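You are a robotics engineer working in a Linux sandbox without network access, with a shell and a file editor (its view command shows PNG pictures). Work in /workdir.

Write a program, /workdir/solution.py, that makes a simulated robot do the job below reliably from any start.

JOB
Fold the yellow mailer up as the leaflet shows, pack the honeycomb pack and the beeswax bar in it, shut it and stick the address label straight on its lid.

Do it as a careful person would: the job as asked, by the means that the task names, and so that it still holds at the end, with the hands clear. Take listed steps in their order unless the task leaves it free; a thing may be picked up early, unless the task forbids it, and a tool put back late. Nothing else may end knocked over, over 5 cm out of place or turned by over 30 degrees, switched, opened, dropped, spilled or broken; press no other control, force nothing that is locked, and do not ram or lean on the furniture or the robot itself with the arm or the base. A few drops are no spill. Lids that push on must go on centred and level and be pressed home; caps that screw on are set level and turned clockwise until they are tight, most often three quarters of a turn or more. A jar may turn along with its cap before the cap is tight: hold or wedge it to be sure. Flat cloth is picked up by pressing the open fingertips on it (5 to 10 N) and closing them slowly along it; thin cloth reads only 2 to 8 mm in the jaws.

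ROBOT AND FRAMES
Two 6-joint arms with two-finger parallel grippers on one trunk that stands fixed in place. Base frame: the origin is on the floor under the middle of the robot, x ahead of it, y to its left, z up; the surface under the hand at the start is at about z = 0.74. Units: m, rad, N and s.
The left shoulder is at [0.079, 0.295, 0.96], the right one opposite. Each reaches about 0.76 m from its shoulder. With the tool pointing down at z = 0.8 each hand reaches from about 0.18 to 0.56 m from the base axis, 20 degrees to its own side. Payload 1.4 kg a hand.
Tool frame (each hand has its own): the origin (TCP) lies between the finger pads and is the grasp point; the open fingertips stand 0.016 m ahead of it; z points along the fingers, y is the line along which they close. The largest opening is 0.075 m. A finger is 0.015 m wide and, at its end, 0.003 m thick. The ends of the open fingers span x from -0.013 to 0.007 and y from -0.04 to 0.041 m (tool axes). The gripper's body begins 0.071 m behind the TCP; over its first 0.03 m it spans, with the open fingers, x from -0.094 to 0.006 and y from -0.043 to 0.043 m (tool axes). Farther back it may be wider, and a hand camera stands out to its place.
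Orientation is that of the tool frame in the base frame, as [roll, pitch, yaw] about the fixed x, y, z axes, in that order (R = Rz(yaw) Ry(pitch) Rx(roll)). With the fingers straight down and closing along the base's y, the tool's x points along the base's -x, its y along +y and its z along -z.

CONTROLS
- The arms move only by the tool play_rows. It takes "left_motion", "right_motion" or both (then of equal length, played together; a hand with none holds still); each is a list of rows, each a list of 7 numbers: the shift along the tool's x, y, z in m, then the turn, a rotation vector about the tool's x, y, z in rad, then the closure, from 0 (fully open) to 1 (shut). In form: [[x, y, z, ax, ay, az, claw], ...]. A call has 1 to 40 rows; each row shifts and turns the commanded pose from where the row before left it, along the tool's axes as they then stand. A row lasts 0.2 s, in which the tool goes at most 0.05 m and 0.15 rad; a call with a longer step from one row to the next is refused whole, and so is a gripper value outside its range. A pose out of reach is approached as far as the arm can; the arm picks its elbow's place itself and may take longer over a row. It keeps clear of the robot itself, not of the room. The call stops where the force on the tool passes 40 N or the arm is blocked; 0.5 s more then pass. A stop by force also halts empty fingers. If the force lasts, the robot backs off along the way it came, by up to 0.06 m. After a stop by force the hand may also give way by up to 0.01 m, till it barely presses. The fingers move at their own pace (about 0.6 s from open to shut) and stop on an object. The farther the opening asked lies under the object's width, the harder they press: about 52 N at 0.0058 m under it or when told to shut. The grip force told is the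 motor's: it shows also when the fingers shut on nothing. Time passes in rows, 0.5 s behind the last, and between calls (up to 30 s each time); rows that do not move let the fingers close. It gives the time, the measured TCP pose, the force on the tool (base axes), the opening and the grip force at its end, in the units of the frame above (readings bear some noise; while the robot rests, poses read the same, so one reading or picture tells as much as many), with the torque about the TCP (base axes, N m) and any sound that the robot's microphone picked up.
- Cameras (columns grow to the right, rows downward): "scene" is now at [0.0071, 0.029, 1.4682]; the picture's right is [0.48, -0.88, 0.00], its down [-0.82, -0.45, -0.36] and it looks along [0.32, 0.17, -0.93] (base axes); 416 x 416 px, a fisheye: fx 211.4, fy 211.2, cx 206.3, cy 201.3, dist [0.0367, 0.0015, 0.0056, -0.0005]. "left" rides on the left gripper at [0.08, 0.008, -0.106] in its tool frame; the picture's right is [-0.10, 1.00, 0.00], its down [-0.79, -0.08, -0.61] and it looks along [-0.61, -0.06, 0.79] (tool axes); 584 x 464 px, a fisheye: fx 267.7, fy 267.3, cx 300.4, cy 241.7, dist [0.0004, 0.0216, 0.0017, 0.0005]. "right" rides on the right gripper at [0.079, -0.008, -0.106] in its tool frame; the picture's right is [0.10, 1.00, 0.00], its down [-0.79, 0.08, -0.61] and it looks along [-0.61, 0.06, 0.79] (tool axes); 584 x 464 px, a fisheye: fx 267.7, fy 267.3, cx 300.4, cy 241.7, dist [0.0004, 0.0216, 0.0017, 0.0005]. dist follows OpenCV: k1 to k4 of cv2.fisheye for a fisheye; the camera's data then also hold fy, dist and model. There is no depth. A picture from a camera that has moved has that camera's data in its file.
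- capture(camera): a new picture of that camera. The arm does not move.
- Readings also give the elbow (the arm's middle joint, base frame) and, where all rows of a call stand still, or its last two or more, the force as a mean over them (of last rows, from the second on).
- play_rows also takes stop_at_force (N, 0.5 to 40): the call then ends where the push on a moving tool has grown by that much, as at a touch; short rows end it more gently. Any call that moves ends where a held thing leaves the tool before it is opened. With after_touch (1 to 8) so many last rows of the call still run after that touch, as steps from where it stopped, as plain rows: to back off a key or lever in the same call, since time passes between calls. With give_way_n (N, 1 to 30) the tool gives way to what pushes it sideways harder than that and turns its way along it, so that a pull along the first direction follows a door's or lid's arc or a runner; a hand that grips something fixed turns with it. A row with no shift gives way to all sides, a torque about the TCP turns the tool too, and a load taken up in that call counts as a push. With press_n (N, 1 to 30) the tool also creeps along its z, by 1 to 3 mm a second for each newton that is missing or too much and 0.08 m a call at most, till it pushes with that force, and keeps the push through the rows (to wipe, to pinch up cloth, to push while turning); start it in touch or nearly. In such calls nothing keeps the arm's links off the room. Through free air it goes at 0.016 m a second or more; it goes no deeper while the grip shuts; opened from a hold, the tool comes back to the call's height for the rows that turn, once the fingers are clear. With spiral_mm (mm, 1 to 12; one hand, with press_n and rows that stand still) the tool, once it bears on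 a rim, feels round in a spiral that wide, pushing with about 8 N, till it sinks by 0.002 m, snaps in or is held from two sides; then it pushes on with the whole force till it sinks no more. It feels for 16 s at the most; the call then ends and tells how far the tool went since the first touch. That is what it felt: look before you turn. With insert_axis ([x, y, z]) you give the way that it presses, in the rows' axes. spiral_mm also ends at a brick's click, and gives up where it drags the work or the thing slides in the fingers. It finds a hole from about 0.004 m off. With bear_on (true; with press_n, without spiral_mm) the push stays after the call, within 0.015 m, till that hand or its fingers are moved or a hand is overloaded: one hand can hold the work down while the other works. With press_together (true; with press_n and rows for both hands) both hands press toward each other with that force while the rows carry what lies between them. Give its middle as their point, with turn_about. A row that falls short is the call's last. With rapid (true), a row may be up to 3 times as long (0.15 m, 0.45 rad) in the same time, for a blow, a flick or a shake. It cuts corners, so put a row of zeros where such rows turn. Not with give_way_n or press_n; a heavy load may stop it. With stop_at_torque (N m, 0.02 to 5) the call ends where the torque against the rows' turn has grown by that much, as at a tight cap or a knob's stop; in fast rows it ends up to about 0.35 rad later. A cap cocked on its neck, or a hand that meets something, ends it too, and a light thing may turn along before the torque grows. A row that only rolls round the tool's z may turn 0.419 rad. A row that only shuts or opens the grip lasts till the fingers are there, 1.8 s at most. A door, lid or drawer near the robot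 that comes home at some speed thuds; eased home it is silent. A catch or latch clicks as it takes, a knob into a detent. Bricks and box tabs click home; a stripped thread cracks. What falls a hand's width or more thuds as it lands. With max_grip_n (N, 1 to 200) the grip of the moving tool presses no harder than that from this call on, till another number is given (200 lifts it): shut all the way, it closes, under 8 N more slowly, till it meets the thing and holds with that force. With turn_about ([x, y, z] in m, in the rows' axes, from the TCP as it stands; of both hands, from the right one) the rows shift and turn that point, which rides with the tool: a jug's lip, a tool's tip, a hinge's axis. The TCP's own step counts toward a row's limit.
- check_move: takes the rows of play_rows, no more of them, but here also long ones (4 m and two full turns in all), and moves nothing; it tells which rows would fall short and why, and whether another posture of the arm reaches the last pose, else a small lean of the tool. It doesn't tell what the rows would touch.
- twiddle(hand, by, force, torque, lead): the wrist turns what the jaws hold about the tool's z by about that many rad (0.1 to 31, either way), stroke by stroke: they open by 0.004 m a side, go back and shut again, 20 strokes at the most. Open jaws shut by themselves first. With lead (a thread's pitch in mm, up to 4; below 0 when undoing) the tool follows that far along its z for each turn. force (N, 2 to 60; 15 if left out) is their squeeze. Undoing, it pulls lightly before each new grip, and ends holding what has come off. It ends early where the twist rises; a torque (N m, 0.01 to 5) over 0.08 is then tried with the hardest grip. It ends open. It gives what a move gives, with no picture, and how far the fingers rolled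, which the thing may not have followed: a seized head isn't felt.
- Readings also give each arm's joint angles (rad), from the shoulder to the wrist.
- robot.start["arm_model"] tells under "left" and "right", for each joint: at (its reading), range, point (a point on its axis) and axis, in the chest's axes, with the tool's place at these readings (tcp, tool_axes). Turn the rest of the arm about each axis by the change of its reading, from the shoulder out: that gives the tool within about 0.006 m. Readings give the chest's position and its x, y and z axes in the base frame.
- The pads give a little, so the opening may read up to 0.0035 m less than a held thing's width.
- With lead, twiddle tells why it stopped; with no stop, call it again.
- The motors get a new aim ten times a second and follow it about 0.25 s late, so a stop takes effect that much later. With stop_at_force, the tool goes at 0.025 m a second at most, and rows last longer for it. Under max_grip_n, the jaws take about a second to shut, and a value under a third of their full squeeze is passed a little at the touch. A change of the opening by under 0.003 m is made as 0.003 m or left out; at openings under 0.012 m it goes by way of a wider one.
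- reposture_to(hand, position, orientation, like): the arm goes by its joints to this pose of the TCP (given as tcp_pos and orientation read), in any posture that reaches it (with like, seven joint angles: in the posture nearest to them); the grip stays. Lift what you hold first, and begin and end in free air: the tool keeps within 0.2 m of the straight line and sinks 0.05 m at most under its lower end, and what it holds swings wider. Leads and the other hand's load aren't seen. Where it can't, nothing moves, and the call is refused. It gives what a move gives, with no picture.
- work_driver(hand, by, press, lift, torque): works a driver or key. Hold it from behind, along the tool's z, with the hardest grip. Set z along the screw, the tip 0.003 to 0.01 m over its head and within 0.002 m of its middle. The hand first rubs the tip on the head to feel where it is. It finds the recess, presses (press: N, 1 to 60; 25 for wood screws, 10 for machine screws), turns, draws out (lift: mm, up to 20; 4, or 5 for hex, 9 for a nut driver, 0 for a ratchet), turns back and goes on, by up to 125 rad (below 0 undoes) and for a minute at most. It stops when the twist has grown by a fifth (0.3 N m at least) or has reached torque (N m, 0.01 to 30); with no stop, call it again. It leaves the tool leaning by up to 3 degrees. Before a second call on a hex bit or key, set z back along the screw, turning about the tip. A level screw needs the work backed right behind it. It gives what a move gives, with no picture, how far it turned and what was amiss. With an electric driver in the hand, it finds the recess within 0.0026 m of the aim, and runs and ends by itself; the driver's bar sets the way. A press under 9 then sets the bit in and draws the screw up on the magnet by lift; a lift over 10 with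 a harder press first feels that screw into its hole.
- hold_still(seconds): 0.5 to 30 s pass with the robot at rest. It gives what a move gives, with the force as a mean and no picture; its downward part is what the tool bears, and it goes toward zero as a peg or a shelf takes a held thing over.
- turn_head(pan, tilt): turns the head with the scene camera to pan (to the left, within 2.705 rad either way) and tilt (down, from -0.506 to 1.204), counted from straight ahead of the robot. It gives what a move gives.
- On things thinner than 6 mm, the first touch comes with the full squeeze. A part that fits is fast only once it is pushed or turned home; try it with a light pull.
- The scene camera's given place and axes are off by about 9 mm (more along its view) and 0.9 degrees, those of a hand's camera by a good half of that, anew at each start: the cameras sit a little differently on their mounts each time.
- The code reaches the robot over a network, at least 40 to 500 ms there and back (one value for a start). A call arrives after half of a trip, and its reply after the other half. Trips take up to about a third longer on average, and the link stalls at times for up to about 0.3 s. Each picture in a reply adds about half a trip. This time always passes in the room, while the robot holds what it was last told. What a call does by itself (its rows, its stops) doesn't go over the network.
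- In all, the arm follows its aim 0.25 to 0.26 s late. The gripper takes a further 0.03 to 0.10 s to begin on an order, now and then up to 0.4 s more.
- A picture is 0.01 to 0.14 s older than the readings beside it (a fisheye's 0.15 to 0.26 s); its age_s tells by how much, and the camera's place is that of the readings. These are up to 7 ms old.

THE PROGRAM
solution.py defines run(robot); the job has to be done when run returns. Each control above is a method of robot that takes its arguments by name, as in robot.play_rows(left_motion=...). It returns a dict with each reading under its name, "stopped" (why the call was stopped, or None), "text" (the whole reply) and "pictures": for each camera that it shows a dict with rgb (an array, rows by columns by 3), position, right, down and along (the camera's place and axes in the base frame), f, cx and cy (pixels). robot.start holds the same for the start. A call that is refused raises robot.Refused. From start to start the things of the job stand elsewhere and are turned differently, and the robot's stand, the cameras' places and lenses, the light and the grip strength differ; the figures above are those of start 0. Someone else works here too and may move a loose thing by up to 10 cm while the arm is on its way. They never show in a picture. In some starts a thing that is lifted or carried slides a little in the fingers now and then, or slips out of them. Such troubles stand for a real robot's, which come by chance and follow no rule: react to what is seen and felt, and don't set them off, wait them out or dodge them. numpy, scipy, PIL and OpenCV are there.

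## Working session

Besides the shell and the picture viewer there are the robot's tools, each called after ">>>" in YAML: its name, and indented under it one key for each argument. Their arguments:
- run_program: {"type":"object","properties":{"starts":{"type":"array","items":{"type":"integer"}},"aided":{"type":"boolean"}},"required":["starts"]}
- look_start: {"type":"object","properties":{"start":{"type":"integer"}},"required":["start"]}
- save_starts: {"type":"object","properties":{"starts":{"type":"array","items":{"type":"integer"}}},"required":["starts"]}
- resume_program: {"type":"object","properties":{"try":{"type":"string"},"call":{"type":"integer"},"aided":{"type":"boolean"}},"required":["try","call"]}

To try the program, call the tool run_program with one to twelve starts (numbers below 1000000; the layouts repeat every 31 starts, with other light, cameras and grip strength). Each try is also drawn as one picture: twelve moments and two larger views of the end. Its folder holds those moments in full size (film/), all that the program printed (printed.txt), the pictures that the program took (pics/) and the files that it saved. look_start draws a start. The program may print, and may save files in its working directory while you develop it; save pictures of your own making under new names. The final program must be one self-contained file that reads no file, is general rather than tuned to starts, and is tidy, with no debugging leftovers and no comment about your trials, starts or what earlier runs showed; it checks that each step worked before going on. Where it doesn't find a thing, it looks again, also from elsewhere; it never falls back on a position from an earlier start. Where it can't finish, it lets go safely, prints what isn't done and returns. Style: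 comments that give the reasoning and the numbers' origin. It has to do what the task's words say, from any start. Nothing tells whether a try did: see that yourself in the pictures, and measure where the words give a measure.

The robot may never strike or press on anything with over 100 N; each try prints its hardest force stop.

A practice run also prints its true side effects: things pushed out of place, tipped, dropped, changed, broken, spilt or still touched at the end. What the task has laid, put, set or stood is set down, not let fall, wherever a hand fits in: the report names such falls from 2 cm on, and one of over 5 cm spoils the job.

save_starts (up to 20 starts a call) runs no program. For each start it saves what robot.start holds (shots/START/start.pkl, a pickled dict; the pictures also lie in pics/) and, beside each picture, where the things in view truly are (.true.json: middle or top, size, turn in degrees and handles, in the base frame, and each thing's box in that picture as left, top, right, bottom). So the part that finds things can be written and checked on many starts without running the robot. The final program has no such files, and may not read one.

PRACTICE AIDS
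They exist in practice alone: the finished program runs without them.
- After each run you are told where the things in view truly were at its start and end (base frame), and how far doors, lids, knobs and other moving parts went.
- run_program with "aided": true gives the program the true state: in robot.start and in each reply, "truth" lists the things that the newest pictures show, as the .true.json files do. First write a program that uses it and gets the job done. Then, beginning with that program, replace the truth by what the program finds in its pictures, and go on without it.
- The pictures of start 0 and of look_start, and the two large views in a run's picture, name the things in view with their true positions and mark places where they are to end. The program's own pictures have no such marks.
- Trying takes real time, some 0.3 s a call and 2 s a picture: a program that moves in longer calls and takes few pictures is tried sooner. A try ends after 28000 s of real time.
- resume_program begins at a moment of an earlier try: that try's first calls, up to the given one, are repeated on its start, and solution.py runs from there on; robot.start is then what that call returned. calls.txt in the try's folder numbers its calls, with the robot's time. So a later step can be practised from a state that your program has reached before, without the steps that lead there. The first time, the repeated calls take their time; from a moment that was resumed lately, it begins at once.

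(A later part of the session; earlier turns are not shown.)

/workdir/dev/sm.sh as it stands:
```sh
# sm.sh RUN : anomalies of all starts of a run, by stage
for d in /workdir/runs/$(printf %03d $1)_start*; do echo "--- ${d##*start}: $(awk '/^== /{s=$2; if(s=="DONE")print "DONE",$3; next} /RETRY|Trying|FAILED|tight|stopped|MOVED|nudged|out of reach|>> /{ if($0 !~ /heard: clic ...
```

>>> run_program:
  starts: [42,23,53,32,22,1,16,2,11,9,500,777]
  aided: true

```text
start 42: the program ran to its end; ended at 1198 s after 551 calls; force stops 0; side effects: none; picture: runs/066_start42/film.png
truly, at the start (base frame, m): yellow mailer middle [0.444, -0.156, 0.741], turned -121.0 degrees; honeycomb pack middle [0.57, 0.262, 0.753], turned 104.0 degrees; yellow mailer inside top [0.448, -0.158, 0.743], turned -121.0 degrees; beeswax bar middle [0.428, 0.095, 0.75], turned 24.0 degrees; address label middle [0.473, -0.472, 0.815], turned -70.0 degrees; yellow mailer right front ear middle [0.308, -0.216, 0.741], turned to -0.0 degrees (shut 90.0, open 0.0); yellow mailer right outer wall middle [0.379, -0.266, 0.741], turned to -0.0 degrees (shut 90.0, open 0.0); yellow mailer front wall middle [0.369, -0.111, 0.741], turned to 0.0 degrees (shut 90.0, open 0.0); yellow mailer right wall top middle [0.362, -0.293, 0.741], turned to 0.0 degrees (shut 90.0, open 0.0); yellow mailer right inner wall middle [0.346, -0.321, 0.741], turned to 0.0 degrees (shut 90.0, open 0.0); yellow mailer right back ear middle [0.456, -0.305, 0.741], turned to 0.0 degrees (shut 90.0, open 0.0); yellow mailer back wall middle [0.52, -0.201, 0.741], turned to -0.0 degrees (shut 90.0, open 0.0); yellow mailer left front ear middle [0.432, -0.008, 0.741], turned to -0.0 degrees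 (shut 90.0, open 0.0); yellow mailer left outer wall middle [0.509, -0.047, 0.741], turned to -0.0 degrees (shut 90.0, open 0.0); yellow mailer right lid wing middle [0.539, -0.339, 0.741], turned to 0.0 degrees (shut 90.0, open 0.0); yellow mailer lid middle [0.594, -0.246, 0.741], turned to -0.0 degrees (shut 90.0, open 0.0)
truly, at the end (base frame, m): yellow mailer middle [0.416, 0.062, 0.741], turned -50.0 degrees; address label middle [0.428, 0.042, 0.799], turned -49.0 degrees; label feeder middle [0.513, -0.457, 0.777], turned -70.0 degrees; suction nozzle middle [0.5, 0.766, 0.765], turned -90.0 degrees; yellow mailer left wall top middle [0.354, 0.135, 0.8], turned to 85.1 degrees (shut 90.0, open 0.0)
truly, parts that move: yellow mailer right front ear turns from 90 (shut) to 0 (open) degrees: -0 at the start, -26.7 to 154.8 on the way, 89.6 at the end; yellow mailer right outer wall turns from 90 (shut) to 0 (open) degrees: -0 at the start, -0 to 90.4 on the way, 89.6 at the end; yellow mailer front wall turns from 90 (shut) to 0 (open) degrees: 0 at the start, 0 to 145.9 on the way, 89.3 at the end; yellow mailer right wall top turns from 90 (shut) to 0 (open) degrees: 0 at the start, -0.8 to 98 on the way, 82.2 at the end; yellow mailer right inner wall turns from 90 (shut) to 0 (open) degrees: 0 at the start, -0.9 to 106.5 on the way, 97 at the end; yellow mailer right back ear turns from 90 (shut) to 0 (open) degrees: 0 at the start, 0 to 151 on the way, 89.5 at the end; yellow mailer back wall turns from 90 (shut) to 0 (open) degrees: -0 at the start, -0 to 91.3 on the way, 91.1 at the end; yellow mailer left front ear turns from 90 (shut) to 0 (open) degrees: -0 at the start, -26.7 to 155.3 on the way, 89.6 at the end

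start 23: the program ran to its end; ended at 1302 s after 569 calls; force stops 0; side effects: none; picture: runs/066_start23/film.png
truly, at the start (base frame, m): yellow mailer middle [0.359, -0.012, 0.741], turned -89.0 degrees; honeycomb pack middle [0.346, 0.441, 0.753], turned -119.0 degrees; yellow mailer inside top [0.363, -0.011, 0.743], turned -89.0 degrees; beeswax bar middle [0.333, 0.31, 0.75], turned 158.0 degrees; address label middle [0.385, -0.329, 0.815], turned -125.0 degrees; yellow mailer right outer wall middle [0.36, -0.139, 0.741], turned to -0.0 degrees (shut 90.0, open 0.0); yellow mailer right front ear middle [0.274, -0.133, 0.741], turned to -0.0 degrees (shut 90.0, open 0.0); yellow mailer right wall top middle [0.361, -0.171, 0.741], turned to 0.0 degrees (shut 90.0, open 0.0); yellow mailer front wall middle [0.271, -0.012, 0.741], turned to 0.0 degrees (shut 90.0, open 0.0); yellow mailer right inner wall middle [0.361, -0.203, 0.741], turned to 0.0 degrees (shut 90.0, open 0.0); yellow mailer right back ear middle [0.447, -0.132, 0.741], turned to 0.0 degrees (shut 90.0, open 0.0); yellow mailer back wall middle [0.447, -0.011, 0.741], turned to -0.0 degrees (shut 90.0, open 0.0); yellow mailer left inner wall middle [0.357, 0.18, 0.741], turned to 0.0 degrees (shut 90.0, open 0.0); yellow mailer left front ear middle [0.271, 0.109, 0.741], turned to -0.0 degrees (shut 90.0, open 0.0); yellow mailer left outer wall middle [0.358, 0.116, 0.741], turned to -0.0 degrees (shut 90.0, open 0.0); yellow mailer right lid wing middle [0.536, -0.118, 0.741], turned to 0.0 degrees (shut 90.0, open 0.0)
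truly, at the end (base frame, m): yellow mailer middle [0.391, 0.073, 0.741], turned -48.0 degrees; address label middle [0.395, 0.058, 0.799], turned -49.0 degrees; label feeder middle [0.421, -0.353, 0.777], turned -125.0 degrees; yellow mailer left wall top middle [0.327, 0.144, 0.8], turned to 83.2 degrees (shut 90.0, open 0.0); yellow mailer left outer wall middle [0.325, 0.146, 0.771], turned to 89.6 degrees (shut 90.0, open 0.0); suction nozzle middle [0.4, 0.866, 0.765], turned -90.0 degrees
truly, parts that move: yellow mailer right outer wall turns from 90 (shut) to 0 (open) degrees: -0 at the start, -0.1 to 90.5 on the way, 89.5 at the end; yellow mailer right front ear turns from 90 (shut) to 0 (open) degrees: -0 at the start, -27.9 to 155.9 on the way, 89.7 at the end; yellow mailer right wall top turns from 90 (shut) to 0 (open) degrees: 0 at the start, -0.9 to 99.4 on the way, 93.2 at the end; yellow mailer front wall turns from 90 (shut) to 0 (open) degrees: 0 at the start, 0 to 146.7 on the way, 89.4 at the end; yellow mailer right inner wall turns from 90 (shut) to 0 (open) degrees: 0 at the start, -0.9 to 110.5 on the way, 86.1 at the end; yellow mailer right back ear turns from 90 (shut) to 0 (open) degrees: 0 at the start, 0 to 155.1 on the way, 89.5 at the end; yellow mailer back wall turns from 90 (shut) to 0 (open) degrees: -0 at the start, -0.8 to 91.3 on the way, 91.1 at the end; yellow mailer left inner wall turns from 90 (shut) to 0 (open) degrees: 0 at the start, 0 to 110 on the way, 96 at the end

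start 53: the program ran to its end; ended at 1245 s after 560 calls; force stops 0; side effects: none; picture: runs/066_start53/film.png
truly, at the start (base frame, m): yellow mailer middle [0.352, 0.092, 0.741], turned -83.0 degrees; honeycomb pack middle [0.294, 0.401, 0.753], turned -153.0 degrees; yellow mailer inside top [0.356, 0.092, 0.743], turned -83.0 degrees; beeswax bar middle [0.447, 0.405, 0.75], turned 180.0 degrees; address label middle [0.337, -0.225, 0.815], turned -120.0 degrees; yellow mailer right front ear middle [0.28, -0.038, 0.741], turned to -0.0 degrees (shut 90.0, open 0.0); yellow mailer left inner wall middle [0.33, 0.282, 0.741], turned to 0.0 degrees (shut 90.0, open 0.0); yellow mailer left wall top middle [0.334, 0.251, 0.741], turned to 0.0 degrees (shut 90.0, open 0.0); yellow mailer left outer wall middle [0.337, 0.218, 0.741], turned to -0.0 degrees (shut 90.0, open 0.0); yellow mailer left front ear middle [0.252, 0.202, 0.741], turned to -0.0 degrees (shut 90.0, open 0.0); yellow mailer right outer wall middle [0.366, -0.035, 0.741], turned to -0.0 degrees (shut 90.0, open 0.0); yellow mailer front wall middle [0.265, 0.082, 0.741], turned to 0.0 degrees (shut 90.0, open 0.0); yellow mailer right wall top middle [0.37, -0.067, 0.741], turned to 0.0 degrees (shut 90.0, open 0.0); yellow mailer right inner wall middle [0.374, -0.099, 0.741], turned to 0.0 degrees (shut 90.0, open 0.0); yellow mailer left back ear middle [0.424, 0.222, 0.741], turned to 0.0 degrees (shut 90.0, open 0.0); yellow mailer right back ear middle [0.452, -0.019, 0.741], turned to 0.0 degrees (shut 90.0, open 0.0)
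truly, at the end (base frame, m): yellow mailer middle [0.396, 0.068, 0.741], turned -48.0 degrees; address label middle [0.411, 0.049, 0.799], turned -49.0 degrees; label feeder middle [0.374, -0.247, 0.777], turned -120.0 degrees; fuel cartridge middle [0.43, -0.85, 0.805], turned -90.0 degrees; yellow mailer left wall top middle [0.333, 0.139, 0.8], turned to 83.3 degrees (shut 90.0, open 0.0)
truly, parts that move: yellow mailer right front ear turns from 90 (shut) to 0 (open) degrees: -0 at the start, -19.5 to 155.6 on the way, 89.6 at the end; yellow mailer left inner wall turns from 90 (shut) to 0 (open) degrees: 0 at the start, 0 to 109.8 on the way, 96 at the end; yellow mailer left wall top turns from 90 (shut) to 0 (open) degrees: 0 at the start, 0 to 98.7 on the way, 83.3 at the end; yellow mailer left outer wall turns from 90 (shut) to 0 (open) degrees: -0 at the start, -0 to 90.4 on the way, 89.6 at the end; yellow mailer left front ear turns from 90 (shut) to 0 (open) degrees: -0 at the start, -19.5 to 155.1 on the way, 89.6 at the end; yellow mailer right outer wall turns from 90 (shut) to 0 (open) degrees: -0 at the start, -0 to 90.4 on the way, 89.6 at the end; yellow mailer front wall turns from 90 (shut) to 0 (open) degrees: 0 at the start, 0 to 143.3 on the way, 89.3 at the end; yellow mailer right wall top turns from 90 (shut) to 0 (open) degrees: 0 at the start, 0 to 99.3 on the way, 83.6 at the end

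start 32: the program ran to its end; ended at 1005 s after 446 calls; force stops 0; side effects: none; picture: runs/066_start32/film.png
truly, at the start (base frame, m): yellow mailer middle [0.43, -0.004, 0.741], turned -122.0 degrees; honeycomb pack middle [0.416, 0.325, 0.753], turned 175.0 degrees; yellow mailer inside top [0.433, -0.007, 0.743], turned -122.0 degrees; beeswax bar middle [0.222, 0.326, 0.75], turned 5.0 degrees; address label middle [0.377, -0.308, 0.815], turned -109.0 degrees; label feeder middle [0.418, -0.322, 0.777], turned -109.0 degrees; yellow mailer left front ear middle [0.42, 0.144, 0.741], turned to -0.0 degrees (shut 90.0, open 0.0); yellow mailer front wall middle [0.355, 0.042, 0.741], turned to 0.0 degrees (shut 90.0, open 0.0); yellow mailer left outer wall middle [0.497, 0.104, 0.741], turned to -0.0 degrees (shut 90.0, open 0.0); yellow mailer left wall top middle [0.514, 0.131, 0.741], turned to 0.0 degrees (shut 90.0, open 0.0); yellow mailer right inner wall middle [0.328, -0.167, 0.741], turned to 0.0 degrees (shut 90.0, open 0.0); yellow mailer left inner wall middle [0.531, 0.158, 0.741], turned to 0.0 degrees (shut 90.0, open 0.0); yellow mailer right wall top middle [0.345, -0.14, 0.741], turned to 0.0 degrees (shut 90.0, open 0.0); yellow mailer right back ear middle [0.439, -0.153, 0.741], turned to 0.0 degrees (shut 90.0, open 0.0); yellow mailer right outer wall middle [0.362, -0.113, 0.741], turned to -0.0 degrees (shut 90.0, open 0.0); yellow mailer right front ear middle [0.292, -0.061, 0.741], turned to -0.0 degrees (shut 90.0, open 0.0)
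truly, at the end (base frame, m): yellow mailer middle [0.4, 0.094, 0.741], turned -91.0 degrees; honeycomb pack middle [0.416, 0.325, 0.753], turned 175.0 degrees; yellow mailer inside top [0.404, 0.094, 0.743], turned -91.0 degrees; beeswax bar middle [0.222, 0.326, 0.75], turned 5.0 degrees; address label middle [0.377, -0.308, 0.815], turned -109.0 degrees; label feeder middle [0.418, -0.322, 0.777], turned -109.0 degrees; yellow mailer left wall top middle [0.402, 0.19, 0.8], turned to 84.6 degrees (shut 90.0, open 0.0); yellow mailer left front ear middle [0.369, 0.19, 0.77], turned to 89.5 degrees (shut 90.0, open 0.0); yellow mailer left lid wing middle [0.465, 0.201, 0.858], turned to 0.1 degrees (shut 90.0, open 0.0); yellow mailer left outer wall middle [0.402, 0.193, 0.771], turned to 89.5 degrees (shut 90.0, open 0.0); yellow mailer left inner wall middle [0.402, 0.186, 0.772], turned to 94.7 degrees (shut 90.0, open 0.0)
truly, parts that move: yellow mailer left front ear turns from 90 (shut) to 0 (open) degrees: -0 at the start, -27.1 to 154.7 on the way, 89.5 at the end; yellow mailer front wall turns from 90 (shut) to 0 (open) degrees: 0 at the start, 0 to 146 on the way, 88.8 at the end; yellow mailer left outer wall turns from 90 (shut) to 0 (open) degrees: -0 at the start, -0 to 90.4 on the way, 89.5 at the end; yellow mailer left wall top turns from 90 (shut) to 0 (open) degrees: 0 at the start, -0.1 to 99 on the way, 84.6 at the end; yellow mailer right inner wall turns from 90 (shut) to 0 (open) degrees: 0 at the start, -0.1 to 0.8 on the way, -0.1 at the end; yellow mailer left inner wall turns from 90 (shut) to 0 (open) degrees: 0 at the start, 0 to 111.2 on the way, 94.7 at the end; yellow mailer right wall top turns from 90 (shut) to 0 (open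) degrees: 0 at the start, -0.3 to 0.9 on the way, -0.3 at the end; yellow mailer right back ear turns from 90 (shut) to 0 (open) degrees: 0 at the start, 0 to 151.4 on the way, 88.1 at the end

start 22: the program ran to its end; ended at 1238 s after 576 calls; force stops 0; side effects: none; picture: runs/066_start22/film.png
truly, at the start (base frame, m): yellow mailer middle [0.352, 0.092, 0.741], turned -83.0 degrees; honeycomb pack middle [0.294, 0.4, 0.753], turned -153.0 degrees; yellow mailer inside top [0.356, 0.092, 0.743], turned -83.0 degrees; beeswax bar middle [0.447, 0.405, 0.75], turned 180.0 degrees; address label middle [0.337, -0.225, 0.815], turned -120.0 degrees; yellow mailer right front ear middle [0.28, -0.039, 0.741], turned to -0.0 degrees (shut 90.0, open 0.0); yellow mailer left inner wall middle [0.33, 0.282, 0.741], turned to 0.0 degrees (shut 90.0, open 0.0); yellow mailer left wall top middle [0.334, 0.25, 0.741], turned to 0.0 degrees (shut 90.0, open 0.0); yellow mailer front wall middle [0.265, 0.082, 0.741], turned to 0.0 degrees (shut 90.0, open 0.0); yellow mailer right outer wall middle [0.366, -0.035, 0.741], turned to -0.0 degrees (shut 90.0, open 0.0); yellow mailer right wall top middle [0.37, -0.067, 0.741], turned to 0.0 degrees (shut 90.0, open 0.0); yellow mailer left outer wall middle [0.337, 0.218, 0.741], turned to -0.0 degrees (shut 90.0, open 0.0); yellow mailer right inner wall middle [0.374, -0.099, 0.741], turned to 0.0 degrees (shut 90.0, open 0.0); yellow mailer left back ear middle [0.424, 0.222, 0.741], turned to 0.0 degrees (shut 90.0, open 0.0); yellow mailer left front ear middle [0.252, 0.202, 0.741], turned to -0.0 degrees (shut 90.0, open 0.0); yellow mailer right back ear middle [0.452, -0.019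, 0.741], turned to 0.0 degrees (shut 90.0, open 0.0)
truly, at the end (base frame, m): yellow mailer middle [0.398, 0.068, 0.741], turned -48.0 degrees; address label middle [0.414, 0.05, 0.799], turned -49.0 degrees; label feeder middle [0.374, -0.247, 0.777], turned -120.0 degrees; fuel cartridge middle [0.43, -0.85, 0.805], turned -90.0 degrees; yellow mailer left wall top middle [0.334, 0.138, 0.8], turned to 83.7 degrees (shut 90.0, open 0.0); yellow mailer left outer wall middle [0.332, 0.141, 0.771], turned to 89.6 degrees (shut 90.0, open 0.0)
truly, parts that move: yellow mailer right front ear turns from 90 (shut) to 0 (open) degrees: -0 at the start, -19 to 156.5 on the way, 89.7 at the end; yellow mailer left inner wall turns from 90 (shut) to 0 (open) degrees: 0 at the start, -0.3 to 106.8 on the way, 95.5 at the end; yellow mailer left wall top turns from 90 (shut) to 0 (open) degrees: 0 at the start, -0.4 to 99.1 on the way, 83.7 at the end; yellow mailer front wall turns from 90 (shut) to 0 (open) degrees: 0 at the start, 0 to 143.1 on the way, 89.3 at the end; yellow mailer right outer wall turns from 90 (shut) to 0 (open) degrees: -0 at the start, -0 to 90.4 on the way, 89.5 at the end; yellow mailer right wall top turns from 90 (shut) to 0 (open) degrees: 0 at the start, -0.1 to 99.4 on the way, 92.8 at the end; yellow mailer left outer wall turns from 90 (shut) to 0 (open) degrees: -0 at the start, -0.1 to 90.4 on the way, 89.6 at the end; yellow mailer right inner wall turns from 90 (shut) to 0 (open) degrees: 0 at the start, -0.7 to 110 on the way, 86.4 at the end

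start 1: the program ran to its end; ended at 1569 s after 651 calls; force stops 0; side effects: none; picture: runs/066_start1/film.png
truly, at the start (base frame, m): yellow mailer middle [0.43, -0.004, 0.741], turned -122.0 degrees; honeycomb pack middle [0.416, 0.325, 0.753], turned 175.0 degrees; yellow mailer inside top [0.433, -0.007, 0.743], turned -122.0 degrees; beeswax bar middle [0.222, 0.326, 0.75], turned 5.0 degrees; address label middle [0.377, -0.308, 0.815], turned -109.0 degrees; yellow mailer right front ear middle [0.292, -0.061, 0.741], turned to -0.0 degrees (shut 90.0, open 0.0); yellow mailer right outer wall middle [0.362, -0.113, 0.741], turned to -0.0 degrees (shut 90.0, open 0.0); yellow mailer right wall top middle [0.345, -0.14, 0.741], turned to 0.0 degrees (shut 90.0, open 0.0); yellow mailer right inner wall middle [0.328, -0.167, 0.741], turned to 0.0 degrees (shut 90.0, open 0.0); yellow mailer left front ear middle [0.42, 0.144, 0.741], turned to -0.0 degrees (shut 90.0, open 0.0); yellow mailer right back ear middle [0.439, -0.153, 0.741], turned to 0.0 degrees (shut 90.0, open 0.0); yellow mailer front wall middle [0.355, 0.042, 0.741], turned to 0.0 degrees (shut 90.0, open 0.0); yellow mailer back wall middle [0.505, -0.051, 0.741], turned to -0.0 degrees (shut 90.0, open 0.0); yellow mailer left outer wall middle [0.497, 0.104, 0.741], turned to -0.0 degrees (shut 90.0, open 0.0); yellow mailer left wall top middle [0.514, 0.131, 0.741], turned to 0.0 degrees (shut 90.0, open 0.0); label feeder middle [0.418, -0.322, 0.777], turned -109.0 degrees
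truly, at the end (base frame, m): yellow mailer middle [0.385, 0.071, 0.741], turned -49.0 degrees; address label middle [0.395, 0.052, 0.799], turned -50.0 degrees; label feeder middle [0.418, -0.322, 0.777], turned -109.0 degrees; yellow mailer left wall top middle [0.323, 0.143, 0.8], turned to 85.5 degrees (shut 90.0, open 0.0); yellow mailer left outer wall middle [0.321, 0.145, 0.771], turned to 89.5 degrees (shut 90.0, open 0.0)
truly, parts that move: yellow mailer right front ear turns from 90 (shut) to 0 (open) degrees: -0 at the start, -21.9 to 155.7 on the way, 89.6 at the end; yellow mailer right outer wall turns from 90 (shut) to 0 (open) degrees: -0 at the start, -0 to 90.4 on the way, 89.6 at the end; yellow mailer right wall top turns from 90 (shut) to 0 (open) degrees: 0 at the start, -0.8 to 99.4 on the way, 82.3 at the end; yellow mailer right inner wall turns from 90 (shut) to 0 (open) degrees: 0 at the start, -0.9 to 110.9 on the way, 97 at the end; yellow mailer left front ear turns from 90 (shut) to 0 (open) degrees: -0 at the start, -21.9 to 155.5 on the way, 89.6 at the end; yellow mailer right back ear turns from 90 (shut) to 0 (open) degrees: 0 at the start, 0 to 151.3 on the way, 89.5 at the end; yellow mailer front wall turns from 90 (shut) to 0 (open) degrees: 0 at the start, 0 to 144.2 on the way, 89.3 at the end; yellow mailer back wall turns from 90 (shut) to 0 (open) degrees: -0 at the start, -0 to 91.3 on the way, 91.1 at the end

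start 16: the program ran to its end; ended at 1062 s after 452 calls; force stops 0; side effects: none; picture: runs/066_start16/film.png
truly, at the start (base frame, m): yellow mailer middle [0.417, 0.108, 0.741], turned -92.0 degrees; honeycomb pack middle [0.348, 0.468, 0.753], turned -18.0 degrees; yellow mailer inside top [0.421, 0.108, 0.743], turned -92.0 degrees; beeswax bar middle [0.59, 0.345, 0.75], turned -79.0 degrees; address label middle [0.539, -0.226, 0.815], turned -103.0 degrees; yellow mailer left front ear middle [0.335, 0.233, 0.741], turned to -0.0 degrees (shut 90.0, open 0.0); yellow mailer right front ear middle [0.325, -0.009, 0.741], turned to -0.0 degrees (shut 90.0, open 0.0); yellow mailer left wall top middle [0.423, 0.268, 0.741], turned to 0.0 degrees (shut 90.0, open 0.0); yellow mailer left outer wall middle [0.422, 0.236, 0.741], turned to -0.0 degrees (shut 90.0, open 0.0); yellow mailer left inner wall middle [0.425, 0.3, 0.741], turned to 0.0 degrees (shut 90.0, open 0.0); yellow mailer right wall top middle [0.41, -0.051, 0.741], turned to 0.0 degrees (shut 90.0, open 0.0); yellow mailer right outer wall middle [0.411, -0.019, 0.741], turned to -0.0 degrees (shut 90.0, open 0.0); yellow mailer right inner wall middle [0.408, -0.083, 0.741], turned to 0.0 degrees (shut 90.0, open 0.0); yellow mailer front wall middle [0.329, 0.112, 0.741], turned to 0.0 degrees (shut 90.0, open 0.0); yellow mailer left back ear middle [0.508, 0.226, 0.741], turned to 0.0 degrees (shut 90.0, open 0.0); yellow mailer right back ear middle [0.498, -0.016, 0.741], turned to 0.0 degrees (shut 90.0, open 0.0)
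truly, at the end (base frame, m): yellow mailer middle [0.399, 0.063, 0.741], turned -89.0 degrees; honeycomb pack middle [0.348, 0.468, 0.753], turned -18.0 degrees; yellow mailer inside top [0.403, 0.063, 0.743], turned -89.0 degrees; beeswax bar middle [0.59, 0.345, 0.75], turned -79.0 degrees; address label middle [0.539, -0.226, 0.815], turned -103.0 degrees; yellow mailer left lid wing middle [0.458, 0.172, 0.858], turned to 0.1 degrees (shut 90.0, open 0.0); yellow mailer left wall top middle [0.398, 0.158, 0.8], turned to 86.1 degrees (shut 90.0, open 0.0); yellow mailer left front ear middle [0.365, 0.158, 0.769], turned to 89.5 degrees (shut 90.0, open 0.0)
truly, parts that move: yellow mailer left front ear turns from 90 (shut) to 0 (open) degrees: -0 at the start, -27.5 to 155 on the way, 89.5 at the end; yellow mailer right front ear turns from 90 (shut) to 0 (open) degrees: -0 at the start, -27.5 to 155.3 on the way, 90.4 at the end; yellow mailer left wall top turns from 90 (shut) to 0 (open) degrees: 0 at the start, -0.3 to 99.1 on the way, 86.1 at the end; yellow mailer left outer wall turns from 90 (shut) to 0 (open) degrees: -0 at the start, -0 to 90.4 on the way, 89.5 at the end; yellow mailer left inner wall turns from 90 (shut) to 0 (open) degrees: 0 at the start, 0 to 110.1 on the way, 93.1 at the end; yellow mailer right wall top turns from 90 (shut) to 0 (open) degrees: 0 at the start, -0.9 to 0 on the way, -0.1 at the end; yellow mailer right outer wall turns from 90 (shut) to 0 (open) degrees: -0 at the start, -0 to 2.7 on the way, 0.1 at the end; yellow mailer right inner wall turns from 90 (shut) to 0 (open) degrees: 0 at the start, -0.9 to 0 on the way, -0.1 at the end

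start 2: the program ran to its end; ended at 1243 s after 583 calls; force stops 0; side effects: none; picture: runs/066_start2/film.png
truly, at the start (base frame, m): yellow mailer middle [0.474, 0.051, 0.741], turned 158.0 degrees; honeycomb pack middle [0.474, 0.35, 0.753], turned -31.0 degrees; yellow mailer inside top [0.473, 0.048, 0.743], turned 158.0 degrees; beeswax bar middle [0.666, 0.22, 0.75], turned -119.0 degrees; address label middle [0.629, -0.254, 0.815], turned -87.0 degrees; yellow mailer right lid wing middle [0.309, -0.072, 0.741], turned to 0.0 degrees (shut 90.0, open 0.0); yellow mailer right back ear middle [0.33, 0.015, 0.741], turned to 0.0 degrees (shut 90.0, open 0.0); yellow mailer right inner wall middle [0.296, 0.122, 0.741], turned to -0.0 degrees (shut 90.0, open 0.0); yellow mailer right wall top middle [0.326, 0.11, 0.741], turned to -0.0 degrees (shut 90.0, open 0.0); yellow mailer right outer wall middle [0.356, 0.098, 0.741], turned to -0.0 degrees (shut 90.0, open 0.0); yellow mailer right front ear middle [0.394, 0.177, 0.741], turned to -0.0 degrees (shut 90.0, open 0.0); yellow mailer lid middle [0.41, -0.111, 0.741], turned to -0.0 degrees (shut 90.0, open 0.0); yellow mailer tuck flap middle [0.379, -0.188, 0.741], turned to -0.0 degrees (shut 90.0, open 0.0); yellow mailer back wall middle [0.442, -0.031, 0.741], turned to -0.0 degrees (shut 90.0, open 0.0); yellow mailer front wall middle [0.507, 0.133, 0.741], turned to 0.0 degrees (shut 90.0, open 0.0); yellow mailer left lid wing middle [0.51, -0.152, 0.741], turned to 0.0 degrees (shut 90.0, open 0.0)
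truly, at the end (base frame, m): yellow mailer middle [0.41, 0.063, 0.741], turned -50.0 degrees; address label middle [0.425, 0.042, 0.799], turned -51.0 degrees; yellow mailer left wall top middle [0.349, 0.136, 0.8], turned to 84.2 degrees (shut 90.0, open 0.0)
truly, parts that move: yellow mailer right lid wing turns from 90 (shut) to 0 (open) degrees: 0 at the start, 0 to 165.1 on the way, 95.2 at the end; yellow mailer right back ear turns from 90 (shut) to 0 (open) degrees: 0 at the start, 0 to 155.7 on the way, 89.5 at the end; yellow mailer right inner wall turns from 90 (shut) to 0 (open) degrees: -0 at the start, -0 to 110.2 on the way, 96 at the end; yellow mailer right wall top turns from 90 (shut) to 0 (open) degrees: -0 at the start, -0 to 99.2 on the way, 83.2 at the end; yellow mailer right outer wall turns from 90 (shut) to 0 (open) degrees: -0 at the start, -0 to 90.5 on the way, 89.6 at the end; yellow mailer right front ear turns from 90 (shut) to 0 (open) degrees: -0 at the start, -27 to 155.4 on the way, 89.6 at the end; yellow mailer lid turns from 90 (shut) to 0 (open) degrees: -0 at the start, -0.6 to 91.2 on the way, 91.2 at the end; yellow mailer tuck flap turns from 90 (shut) to 0 (open) degrees: -0 at the start, -0.3 to 122.9 on the way, 88.6 at the end

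start 11: the program ran to its end; ended at 1454 s after 577 calls; force stops 0; side effects: none; picture: runs/066_start11/film.png
truly, at the start (base frame, m): yellow mailer middle [0.444, -0.156, 0.741], turned -121.0 degrees; honeycomb pack middle [0.57, 0.262, 0.753], turned 104.0 degrees; yellow mailer inside top [0.448, -0.158, 0.743], turned -121.0 degrees; beeswax bar middle [0.428, 0.095, 0.75], turned 24.0 degrees; address label middle [0.473, -0.472, 0.815], turned -70.0 degrees; yellow mailer right outer wall middle [0.379, -0.266, 0.741], turned to -0.0 degrees (shut 90.0, open 0.0); yellow mailer right wall top middle [0.362, -0.293, 0.741], turned to 0.0 degrees (shut 90.0, open 0.0); yellow mailer right front ear middle [0.308, -0.216, 0.741], turned to -0.0 degrees (shut 90.0, open 0.0); yellow mailer right inner wall middle [0.346, -0.321, 0.741], turned to 0.0 degrees (shut 90.0, open 0.0); yellow mailer right back ear middle [0.456, -0.305, 0.741], turned to 0.0 degrees (shut 90.0, open 0.0); yellow mailer front wall middle [0.369, -0.111, 0.741], turned to 0.0 degrees (shut 90.0, open 0.0); yellow mailer back wall middle [0.52, -0.201, 0.741], turned to -0.0 degrees (shut 90.0, open 0.0); yellow mailer right lid wing middle [0.539, -0.339, 0.741], turned to 0.0 degrees (shut 90.0, open 0.0); yellow mailer lid middle [0.594, -0.246, 0.741], turned to -0.0 degrees (shut 90.0, open 0.0); label feeder middle [0.513, -0.457, 0.777], turned -70.0 degrees; yellow mailer left outer wall middle [0.509, -0.047, 0.741], turned to -0.0 degrees (shut 90.0, open 0.0)
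truly, at the end (base frame, m): yellow mailer middle [0.456, -0.179, 0.741], turned -47.0 degrees; yellow mailer inside top [0.459, -0.176, 0.743], turned -47.0 degrees; address label middle [0.472, -0.192, 0.815], turned -47.0 degrees; label feeder middle [0.513, -0.457, 0.777], turned -70.0 degrees; yellow mailer tuck flap middle [0.415, -0.216, 0.801], turned to 100.7 degrees (shut 90.0, open 0.0); yellow mailer front wall middle [0.412, -0.219, 0.77], turned to 89.3 degrees (shut 90.0, open 0.0); suction nozzle middle [0.5, 0.766, 0.765], turned -90.0 degrees; yellow mailer right lid wing middle [0.51, -0.244, 0.793], turned to 96.7 degrees (shut 90.0, open 0.0); yellow mailer right wall top middle [0.52, -0.249, 0.799], turned to 92.9 degrees (shut 90.0, open 0.0)
truly, parts that move: yellow mailer right outer wall turns from 90 (shut) to 0 (open) degrees: -0 at the start, -0.1 to 90.5 on the way, 89.5 at the end; yellow mailer right wall top turns from 90 (shut) to 0 (open) degrees: 0 at the start, 0 to 99.1 on the way, 92.9 at the end; yellow mailer right front ear turns from 90 (shut) to 0 (open) degrees: -0 at the start, -25.4 to 155.3 on the way, 89.7 at the end; yellow mailer right inner wall turns from 90 (shut) to 0 (open) degrees: 0 at the start, 0 to 102.2 on the way, 86.2 at the end; yellow mailer right back ear turns from 90 (shut) to 0 (open) degrees: 0 at the start, 0 to 157.8 on the way, 89.8 at the end; yellow mailer front wall turns from 90 (shut) to 0 (open) degrees: 0 at the start, 0 to 145.4 on the way, 89.3 at the end; yellow mailer back wall turns from 90 (shut) to 0 (open) degrees: -0 at the start, -0.1 to 91.3 on the way, 91.3 at the end; yellow mailer right lid wing turns from 90 (shut) to 0 (open) degrees: 0 at the start, 0 to 166.1 on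 the way, 96.7 at the end

start 9: the program ran to its end; ended at 1107 s after 510 calls; force stops 0; side effects: none; picture: runs/066_start9/film.png
truly, at the start (base frame, m): yellow mailer middle [0.401, -0.023, 0.741], turned -131.0 degrees; honeycomb pack middle [0.389, 0.322, 0.753], turned -110.0 degrees; yellow mailer inside top [0.404, -0.026, 0.743], turned -131.0 degrees; beeswax bar middle [0.54, 0.26, 0.75], turned -31.0 degrees; address label middle [0.46, -0.429, 0.815], turned -55.0 degrees; yellow mailer right outer wall middle [0.318, -0.119, 0.741], turned to -0.0 degrees (shut 90.0, open 0.0); yellow mailer right wall top middle [0.296, -0.143, 0.741], turned to 0.0 degrees (shut 90.0, open 0.0); yellow mailer right inner wall middle [0.275, -0.167, 0.741], turned to 0.0 degrees (shut 90.0, open 0.0); yellow mailer right front ear middle [0.256, -0.057, 0.741], turned to -0.0 degrees (shut 90.0, open 0.0); yellow mailer front wall middle [0.335, 0.035, 0.741], turned to 0.0 degrees (shut 90.0, open 0.0); yellow mailer right back ear middle [0.387, -0.171, 0.741], turned to 0.0 degrees (shut 90.0, open 0.0); yellow mailer left front ear middle [0.416, 0.125, 0.741], turned to -0.0 degrees (shut 90.0, open 0.0); yellow mailer back wall middle [0.468, -0.081, 0.741], turned to -0.0 degrees (shut 90.0, open 0.0); yellow mailer left outer wall middle [0.485, 0.073, 0.741], turned to -0.0 degrees (shut 90.0, open 0.0); yellow mailer right lid wing middle [0.462, -0.22, 0.741], turned to 0.0 degrees (shut 90.0, open 0.0); yellow mailer left wall top middle [0.507, 0.097, 0.741], turned to 0.0 degrees (shut 90.0, open 0.0)
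truly, at the end (base frame, m): yellow mailer middle [0.381, 0.064, 0.741], turned -48.0 degrees; address label middle [0.393, 0.046, 0.799], turned -49.0 degrees; label feeder middle [0.495, -0.404, 0.777], turned -55.0 degrees; suction nozzle middle [0.45, 0.816, 0.765], turned -90.0 degrees; yellow mailer left wall top middle [0.317, 0.135, 0.8], turned to 83.3 degrees (shut 90.0, open 0.0); yellow mailer left outer wall middle [0.315, 0.138, 0.771], turned to 89.6 degrees (shut 90.0, open 0.0)
truly, parts that move: yellow mailer right outer wall turns from 90 (shut) to 0 (open) degrees: -0 at the start, -0 to 90.5 on the way, 89.5 at the end; yellow mailer right wall top turns from 90 (shut) to 0 (open) degrees: 0 at the start, -0.4 to 99.3 on the way, 92.8 at the end; yellow mailer right inner wall turns from 90 (shut) to 0 (open) degrees: 0 at the start, -0.9 to 107.7 on the way, 86.5 at the end; yellow mailer right front ear turns from 90 (shut) to 0 (open) degrees: -0 at the start, -27.2 to 155.7 on the way, 89.7 at the end; yellow mailer front wall turns from 90 (shut) to 0 (open) degrees: 0 at the start, 0 to 146.1 on the way, 89.3 at the end; yellow mailer right back ear turns from 90 (shut) to 0 (open) degrees: 0 at the start, 0 to 151.7 on the way, 89.5 at the end; yellow mailer left front ear turns from 90 (shut) to 0 (open) degrees: -0 at the start, -27.2 to 154.9 on the way, 89.6 at the end; yellow mailer back wall turns from 90 (shut) to 0 (open) degrees: -0 at the start, -1 to 91.3 on the way, 91.1 at the end

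start 500: the program ran to its end; ended at 1117 s after 522 calls; force stops 0; side effects: none; picture: runs/066_start500/film.png
truly, at the start (base frame, m): yellow mailer middle [0.395, -0.03, 0.741], turned -84.0 degrees; honeycomb pack middle [0.286, 0.279, 0.753], turned -176.0 degrees; yellow mailer inside top [0.399, -0.03, 0.743], turned -84.0 degrees; beeswax bar middle [0.433, 0.297, 0.75], turned 156.0 degrees; address label middle [0.427, -0.411, 0.815], turned -71.0 degrees; yellow mailer right front ear middle [0.321, -0.159, 0.741], turned to -0.0 degrees (shut 90.0, open 0.0); yellow mailer front wall middle [0.308, -0.039, 0.741], turned to 0.0 degrees (shut 90.0, open 0.0); yellow mailer right outer wall middle [0.408, -0.157, 0.741], turned to -0.0 degrees (shut 90.0, open 0.0); yellow mailer right wall top middle [0.411, -0.189, 0.741], turned to 0.0 degrees (shut 90.0, open 0.0); yellow mailer left front ear middle [0.297, 0.081, 0.741], turned to -0.0 degrees (shut 90.0, open 0.0); yellow mailer right inner wall middle [0.415, -0.221, 0.741], turned to 0.0 degrees (shut 90.0, open 0.0); yellow mailer left wall top middle [0.379, 0.129, 0.741], turned to 0.0 degrees (shut 90.0, open 0.0); yellow mailer left outer wall middle [0.382, 0.097, 0.741], turned to -0.0 degrees (shut 90.0, open 0.0); yellow mailer left inner wall middle [0.376, 0.16, 0.741], turned to 0.0 degrees (shut 90.0, open 0.0); yellow mailer right back ear middle [0.494, -0.142, 0.741], turned to 0.0 degrees (shut 90.0, open 0.0); yellow mailer left back ear middle [0.469, 0.099, 0.741], turned to 0.0 degrees (shut 90.0, open 0.0)
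truly, at the end (base frame, m): yellow mailer middle [0.386, 0.076, 0.741], turned -47.0 degrees; address label middle [0.402, 0.058, 0.799], turned -47.0 degrees; label feeder middle [0.467, -0.397, 0.777], turned -71.0 degrees; suction nozzle middle [0.4, 0.766, 0.765], turned -90.0 degrees; yellow mailer left wall top middle [0.321, 0.145, 0.8], turned to 83.6 degrees (shut 90.0, open 0.0); yellow mailer left outer wall middle [0.318, 0.148, 0.771], turned to 89.6 degrees (shut 90.0, open 0.0)
truly, parts that move: yellow mailer right front ear turns from 90 (shut) to 0 (open) degrees: -0 at the start, -21.1 to 155.6 on the way, 89.6 at the end; yellow mailer front wall turns from 90 (shut) to 0 (open) degrees: 0 at the start, 0 to 143.9 on the way, 89.3 at the end; yellow mailer right outer wall turns from 90 (shut) to 0 (open) degrees: -0 at the start, -0 to 90.5 on the way, 89.5 at the end; yellow mailer right wall top turns from 90 (shut) to 0 (open) degrees: 0 at the start, 0 to 99.2 on the way, 92.8 at the end; yellow mailer left front ear turns from 90 (shut) to 0 (open) degrees: -0 at the start, -21.1 to 155.7 on the way, 89.6 at the end; yellow mailer right inner wall turns from 90 (shut) to 0 (open) degrees: 0 at the start, -0.1 to 110.7 on the way, 86.5 at the end; yellow mailer left wall top turns from 90 (shut) to 0 (open) degrees: 0 at the start, -0.3 to 99 on the way, 83.6 at the end; yellow mailer left outer wall turns from 90 (shut) to 0 (open) degrees: -0 at the start, -0 to 90.4 on the way, 89.6 at the end

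start 777: the program ran to its end; ended at 1453 s after 623 calls; force stops 0; side effects: none; picture: runs/066_start777/film.png
truly, at the start (base frame, m): yellow mailer middle [0.474, 0.051, 0.741], turned 158.0 degrees; honeycomb pack middle [0.474, 0.35, 0.753], turned -31.0 degrees; yellow mailer inside top [0.473, 0.047, 0.743], turned 158.0 degrees; beeswax bar middle [0.667, 0.22, 0.75], turned -119.0 degrees; address label middle [0.629, -0.255, 0.815], turned -87.0 degrees; yellow mailer right lid wing middle [0.309, -0.072, 0.741], turned to 0.0 degrees (shut 90.0, open 0.0); yellow mailer right back ear middle [0.33, 0.015, 0.741], turned to 0.0 degrees (shut 90.0, open 0.0); yellow mailer right front ear middle [0.394, 0.176, 0.741], turned to -0.0 degrees (shut 90.0, open 0.0); yellow mailer right wall top middle [0.326, 0.11, 0.741], turned to -0.0 degrees (shut 90.0, open 0.0); yellow mailer right inner wall middle [0.296, 0.122, 0.741], turned to -0.0 degrees (shut 90.0, open 0.0); yellow mailer right outer wall middle [0.356, 0.098, 0.741], turned to -0.0 degrees (shut 90.0, open 0.0); yellow mailer lid middle [0.41, -0.111, 0.741], turned to -0.0 degrees (shut 90.0, open 0.0); yellow mailer back wall middle [0.442, -0.031, 0.741], turned to -0.0 degrees (shut 90.0, open 0.0); yellow mailer tuck flap middle [0.379, -0.188, 0.741], turned to -0.0 degrees (shut 90.0, open 0.0); yellow mailer front wall middle [0.507, 0.133, 0.741], turned to 0.0 degrees (shut 90.0, open 0.0); yellow mailer left lid wing middle [0.51, -0.152, 0.741], turned to 0.0 degrees (shut 90.0, open 0.0)
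truly, at the end (base frame, m): yellow mailer middle [0.411, 0.067, 0.741], turned -50.0 degrees; address label middle [0.42, 0.049, 0.799], turned -50.0 degrees; yellow mailer left wall top middle [0.349, 0.139, 0.8], turned to 85.5 degrees (shut 90.0, open 0.0)
truly, parts that move: yellow mailer right lid wing turns from 90 (shut) to 0 (open) degrees: 0 at the start, 0 to 163.7 on the way, 95 at the end; yellow mailer right back ear turns from 90 (shut) to 0 (open) degrees: 0 at the start, 0 to 154.7 on the way, 89.5 at the end; yellow mailer right front ear turns from 90 (shut) to 0 (open) degrees: -0 at the start, -27 to 155 on the way, 89.6 at the end; yellow mailer right wall top turns from 90 (shut) to 0 (open) degrees: -0 at the start, -0.6 to 99.3 on the way, 83.6 at the end; yellow mailer right inner wall turns from 90 (shut) to 0 (open) degrees: -0 at the start, -0.8 to 104.2 on the way, 95.6 at the end; yellow mailer right outer wall turns from 90 (shut) to 0 (open) degrees: -0 at the start, -0 to 90.4 on the way, 89.6 at the end; yellow mailer lid turns from 90 (shut) to 0 (open) degrees: -0 at the start, -0.5 to 91.2 on the way, 91.2 at the end; yellow mailer back wall turns from 90 (shut) to 0 (open) degrees: -0 at the start, -0.9 to 91.3 on the way, 91.1 at the end
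```

```bash
cd /workdir/dev; ./sm.sh 66 | cut -c1-900; python3 t_crack.py 66 2>/dev/null | tail -12 | cut -c1-260; cat t_crack.py | head -5
```

```text
--- 1: front:tight left 0.49;rfe:tight left 0.62;rr:RETRY None {'right outer': 0, 'right top': 0, 'right inner': 0};pack:tight travel left 0.71 0.9;pack:tight left 0.3;pack:tight left 0.68;pack:tight left 0.3;pack: MOVED bar [0.2226, 0.3231, 0.75] 5.5 -> [0.3224, 0.3489, 0.75] 5.5 0;pack:377 nudged l:[-261.4 -75.1 42.6] lag[-3.3 -2.2 -2.4] F[ 0.3 1.9 -2.4] w0.0 g38 M(-3,-1,0);pack:tight left 0.3;pack:tight left 0.68;DONE 1568.3;
--- 11: rfe:tight left 0.76;pack:tight travel left 0.21 0.9;pack: >> stopped in row 7 (left hand): the held thing left the tool; the commanded pose is now the measured one;pack: (left hand): the held thing left the tool; the commanded pose is now the measured one [];pack:Trying again: a thing has slipped out of the fingers;pack:tight left 0.76;pack:Trying again: the bar is not where it was;pack:tight left 0.64;pack:Trying again: the bar is not where it was;pack: MOVED bar [0.4003, 0.102, 0.774] -1.5 -> [0.3993, 0.101, 0.758] -2.5 93;label:FAILED Unfinished('the label does not lie straight in its place');
--- 16: rfe:tight left 0.6;rr:RETRY None {'right outer': 0, 'right top': 0, 'right inner': 0};rr:FAILED Unfinished('the card springs back');
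--- 2: bring:tight left 0.3;bring: MOVED bar [0.6631, 0.2267, 0.75] -118.4 -> [0.5527, 0.2565, 0.75] -118.4 0;bring:28 nudged l:[ -3.9 -214.5 43.9] lag[ 0.3 -0.8 -1.1] F[ 0.4 -0.8 -3. ] w0.0 g44;rfe:tight left 0.64;lr:RETRY None {'back': 46, 'left outer': 0, 'left top': 0, 'left inner': 0};DONE 1243.3;
--- 22: front:tight left 0.35;rfe:tight left 0.6;rr:RETRY None {'right outer': 0, 'right top': 0, 'right inner': 0};pack:tight left 0.3;pack:tight left 0.69;DONE 1237.5;
--- 23: rfe:tight left 0.7;rr:RETRY None {'right outer': 0, 'right top': 0, 'right inner': 0};pack:tight left 0.56;label:FAILED Unfinished('the label does not lie straight in its place');
--- 32: front:tight left 0.42;rfe:tight left 0.69;rr:RETRY None {'right outer': 0, 'right top': 0, 'right inner': 0};rr:FAILED Unfinished('the card springs back');
--- 42: rr:RETRY None {'right outer': 0, 'right top': 0, 'right inner': 0};DONE 1197.3;
--- 500: rfe:tight left 0.71;pack:tight left 0.3;DONE 1116.9;
--- 53: front:tight left 0.26;rfe:tight left 0.6;rr:RETRY None {'right outer': 0, 'right top': 0, 'right inner': 0};pack:tight left 0.3;pack:tight travel left 0.63 0.9;pack:tight left 0.79;label:tight right 0.17;DONE 1245.1;
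--- 777: bring:tight left 0.3;bring: MOVED bar [0.6644, 0.2234, 0.75] -118.7 -> [0.5582, 0.2538, 0.75] -118.7 0;bring:28 nudged l:[ -6.9 -219.2 42.4] lag[-0.7 -0.2 -2.6] F[-1.3 0. -1.9] w0.0 g42;rfe:tight left 0.65;rr:RETRY None {'right outer': 0, 'right top': 0, 'right inner': 0};DONE 1452.6;
--- 9: rfe:tight left 0.65;pack:tight left 0.43;DONE 1107.2;
066_start1 cr:2/37/17 un:-0/11/2 (1:9/39/15 (7:81/53/13 (7:90/98/57 sh:90/73/107 wi:90/80/100 | cr:1/-1/-1 un:1/-1/-1 (1:1/-1/-1 (7:1/-1/-1 (7:1/-1/-1 sh:1/-1/-1 cr:0/-0/-0 cr:1/-1/-1 cr:1/-1/-0 un:1/-1/-0 (1:1/-1/-0 (7:1/-1/-0 (7:1/-1/-0 sh:1/-1/-0 cr:0/1/1 u
066_start11 cr:3/37/16 un:-0/10/1 (1:8/40/15 (7:90/38/9 (7:90/98/56 sh:90/74/106 wi:90/82/98 | cr:5/35/24 un:-0/14/8 (1:13/35/20 (7:90/43/19 (7:90/99/57 sh:90/78/102 wi:90/81/100 |
066_start16 cr:5/34/17 un:-0/10/1 (1:9/38/16 (7:81/54/14 (7:90/99/58 sh:90/70/110 wi:90/81/100 | cr:1/-1/-1 un:1/-1/-1 (1:1/-1/-1 (7:1/-1/-1 (7:1/-1/-1 sh:1/-1/-1 cr:1/-1/-1 un:1/-1/-1 (1:1/-1/-1 (7:1/-1/-1 (7:1/-1/-1 sh:1/-1/-1 cr:1/-1/-1 un:1/-1/-1 (1:1/-1/-
066_start2 cr:1/-1/-1 un:0/-0/0 (1:0/-0/0 (7:0/-0/0 (7:0/-0/0 sh:0/-0/0 cr:1/-1/-1 cr:-0/36/25 un:-0/12/8 (1:12/34/21 (7:90/36/18 (7:90/99/58 sh:90/76/104 wi:90/84/96 | cr:2/41/17 un:-0/13/2 (1:10/41/15 (7:85/51/12 (7:90/99/58 sh:90/70/110 wi:90/83/97 |
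066_start22 cr:0/-0/-0 cr:2/39/18 un:-0/13/3 (1:10/38/16 (7:79/58/14 (7:90/99/58 sh:90/73/107 wi:90/82/98 | cr:0/0/0 un:0/0/0 (1:0/0/0 (7:0/0/0 (7:0/0/0 sh:0/0/0 cr:5/37/16 un:-0/9/-1 (1:10/39/14 (7:83/51/11 (7:90/99/54 sh:90/70/110 wi:90/84/96 |
066_start23 cr:4/34/16 un:-0/9/0 (1:6/39/14 (7:81/55/11 (7:90/99/59 sh:90/70/110 wi:90/81/100 | cr:1/-1/-1 un:1/-1/-1 (1:1/-1/-1 (7:1/-1/-1 (7:1/-1/-1 sh:1/-1/-1 cr:1/-1/-1 un:1/-1/-1 (1:1/-1/-1 (7:1/-1/-1 (7:1/-1/-1 sh:1/-1/-1 cr:0/0/0 cr:6/39/16 un:-0/14/3 (
066_start32 cr:3/38/17 un:-0/12/1 (1:10/40/15 (7:83/49/12 (7:90/99/54 sh:90/69/111 wi:90/82/99 | cr:0/-0/-0 un:0/-0/-0 (1:0/-0/-0 (7:0/-0/-0 (7:0/-0/-0 sh:0/-0/-0 cr:0/0/1 un:0/0/1 (1:0/0/1 (7:0/0/1 (7:0/0/1 sh:0/0/0 cr:0/-0/-0 un:0/-0/-0 (1:0/-0/-0 (7:0/-0/-0
066_start42 cr:1/36/20 un:-0/11/4 (1:11/37/18 (7:90/36/13 (7:90/99/55 sh:90/74/106 wi:90/83/98 | cr:1/-1/-1 un:0/-0/-1 (1:0/-0/-1 (7:0/-0/-1 (7:0/-0/-1 sh:0/-0/-0 cr:5/36/16 un:-0/10/0 (1:5/45/14 (7:79/60/12 (7:89/98/60 sh:90/74/106 wi:90/82/98 |
066_start500 cr:1/-0/-0 cr:4/39/16 un:-0/12/0 (1:8/42/14 (7:87/45/9 (7:90/99/57 sh:90/68/112 wi:90/83/98 | cr:1/41/19 un:-0/14/4 (1:11/40/16 (7:90/45/14 (7:90/99/59 sh:90/69/111 wi:90/81/99 |
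066_start53 cr:4/34/16 un:-0/9/0 (1:8/38/15 (7:72/65/13 (7:90/99/56 sh:90/70/110 wi:90/82/99 | cr:0/0/0 un:0/0/0 (1:0/0/0 (7:0/0/0 (7:0/0/0 sh:0/0/0 cr:8/32/15 un:-0/9/-1 (1:5/48/12 (7:80/59/9 (7:90/99/55 sh:90/74/107 wi:90/83/97 |
066_start777 cr:3/37/16 un:-0/10/1 (1:9/40/15 (7:77/62/13 (7:90/99/58 sh:90/73/107 wi:90/84/97 | cr:1/-1/-0 un:0/-0/-0 (1:0/-0/-0 (7:0/-0/-0 (7:0/-0/-0 sh:0/-0/-0 cr:0/0/0 un:-0/0/0 (1:0/0/0 (7:0/0/0 (7:0/0/0 sh:0/0/0 cr:0/12/-1 un:-0/10/-1 (1:8/44/12 (7:74/64
066_start9 cr:2/38/18 un:-0/12/4 (1:12/38/16 (7:90/37/12 (7:90/99/54 sh:90/72/108 wi:90/82/98 | cr:1/-0/-1 cr:0/40/22 un:-0/15/6 (1:11/37/18 (7:90/38/15 (7:90/99/58 sh:90/72/108 wi:90/82/98 |
import glob,re,pickle,numpy as np
for d in sorted(glob.glob('/workdir/runs/06[5-9]_start*')):
    log=open(d+'/log.txt').read();rec=pickle.load(open(d+'/rec.pkl','rb'))['rec'];o=[]
    for st,side in (('lr','left'),('rr','right')):
        if f'== {st} ' not in log: continue
```

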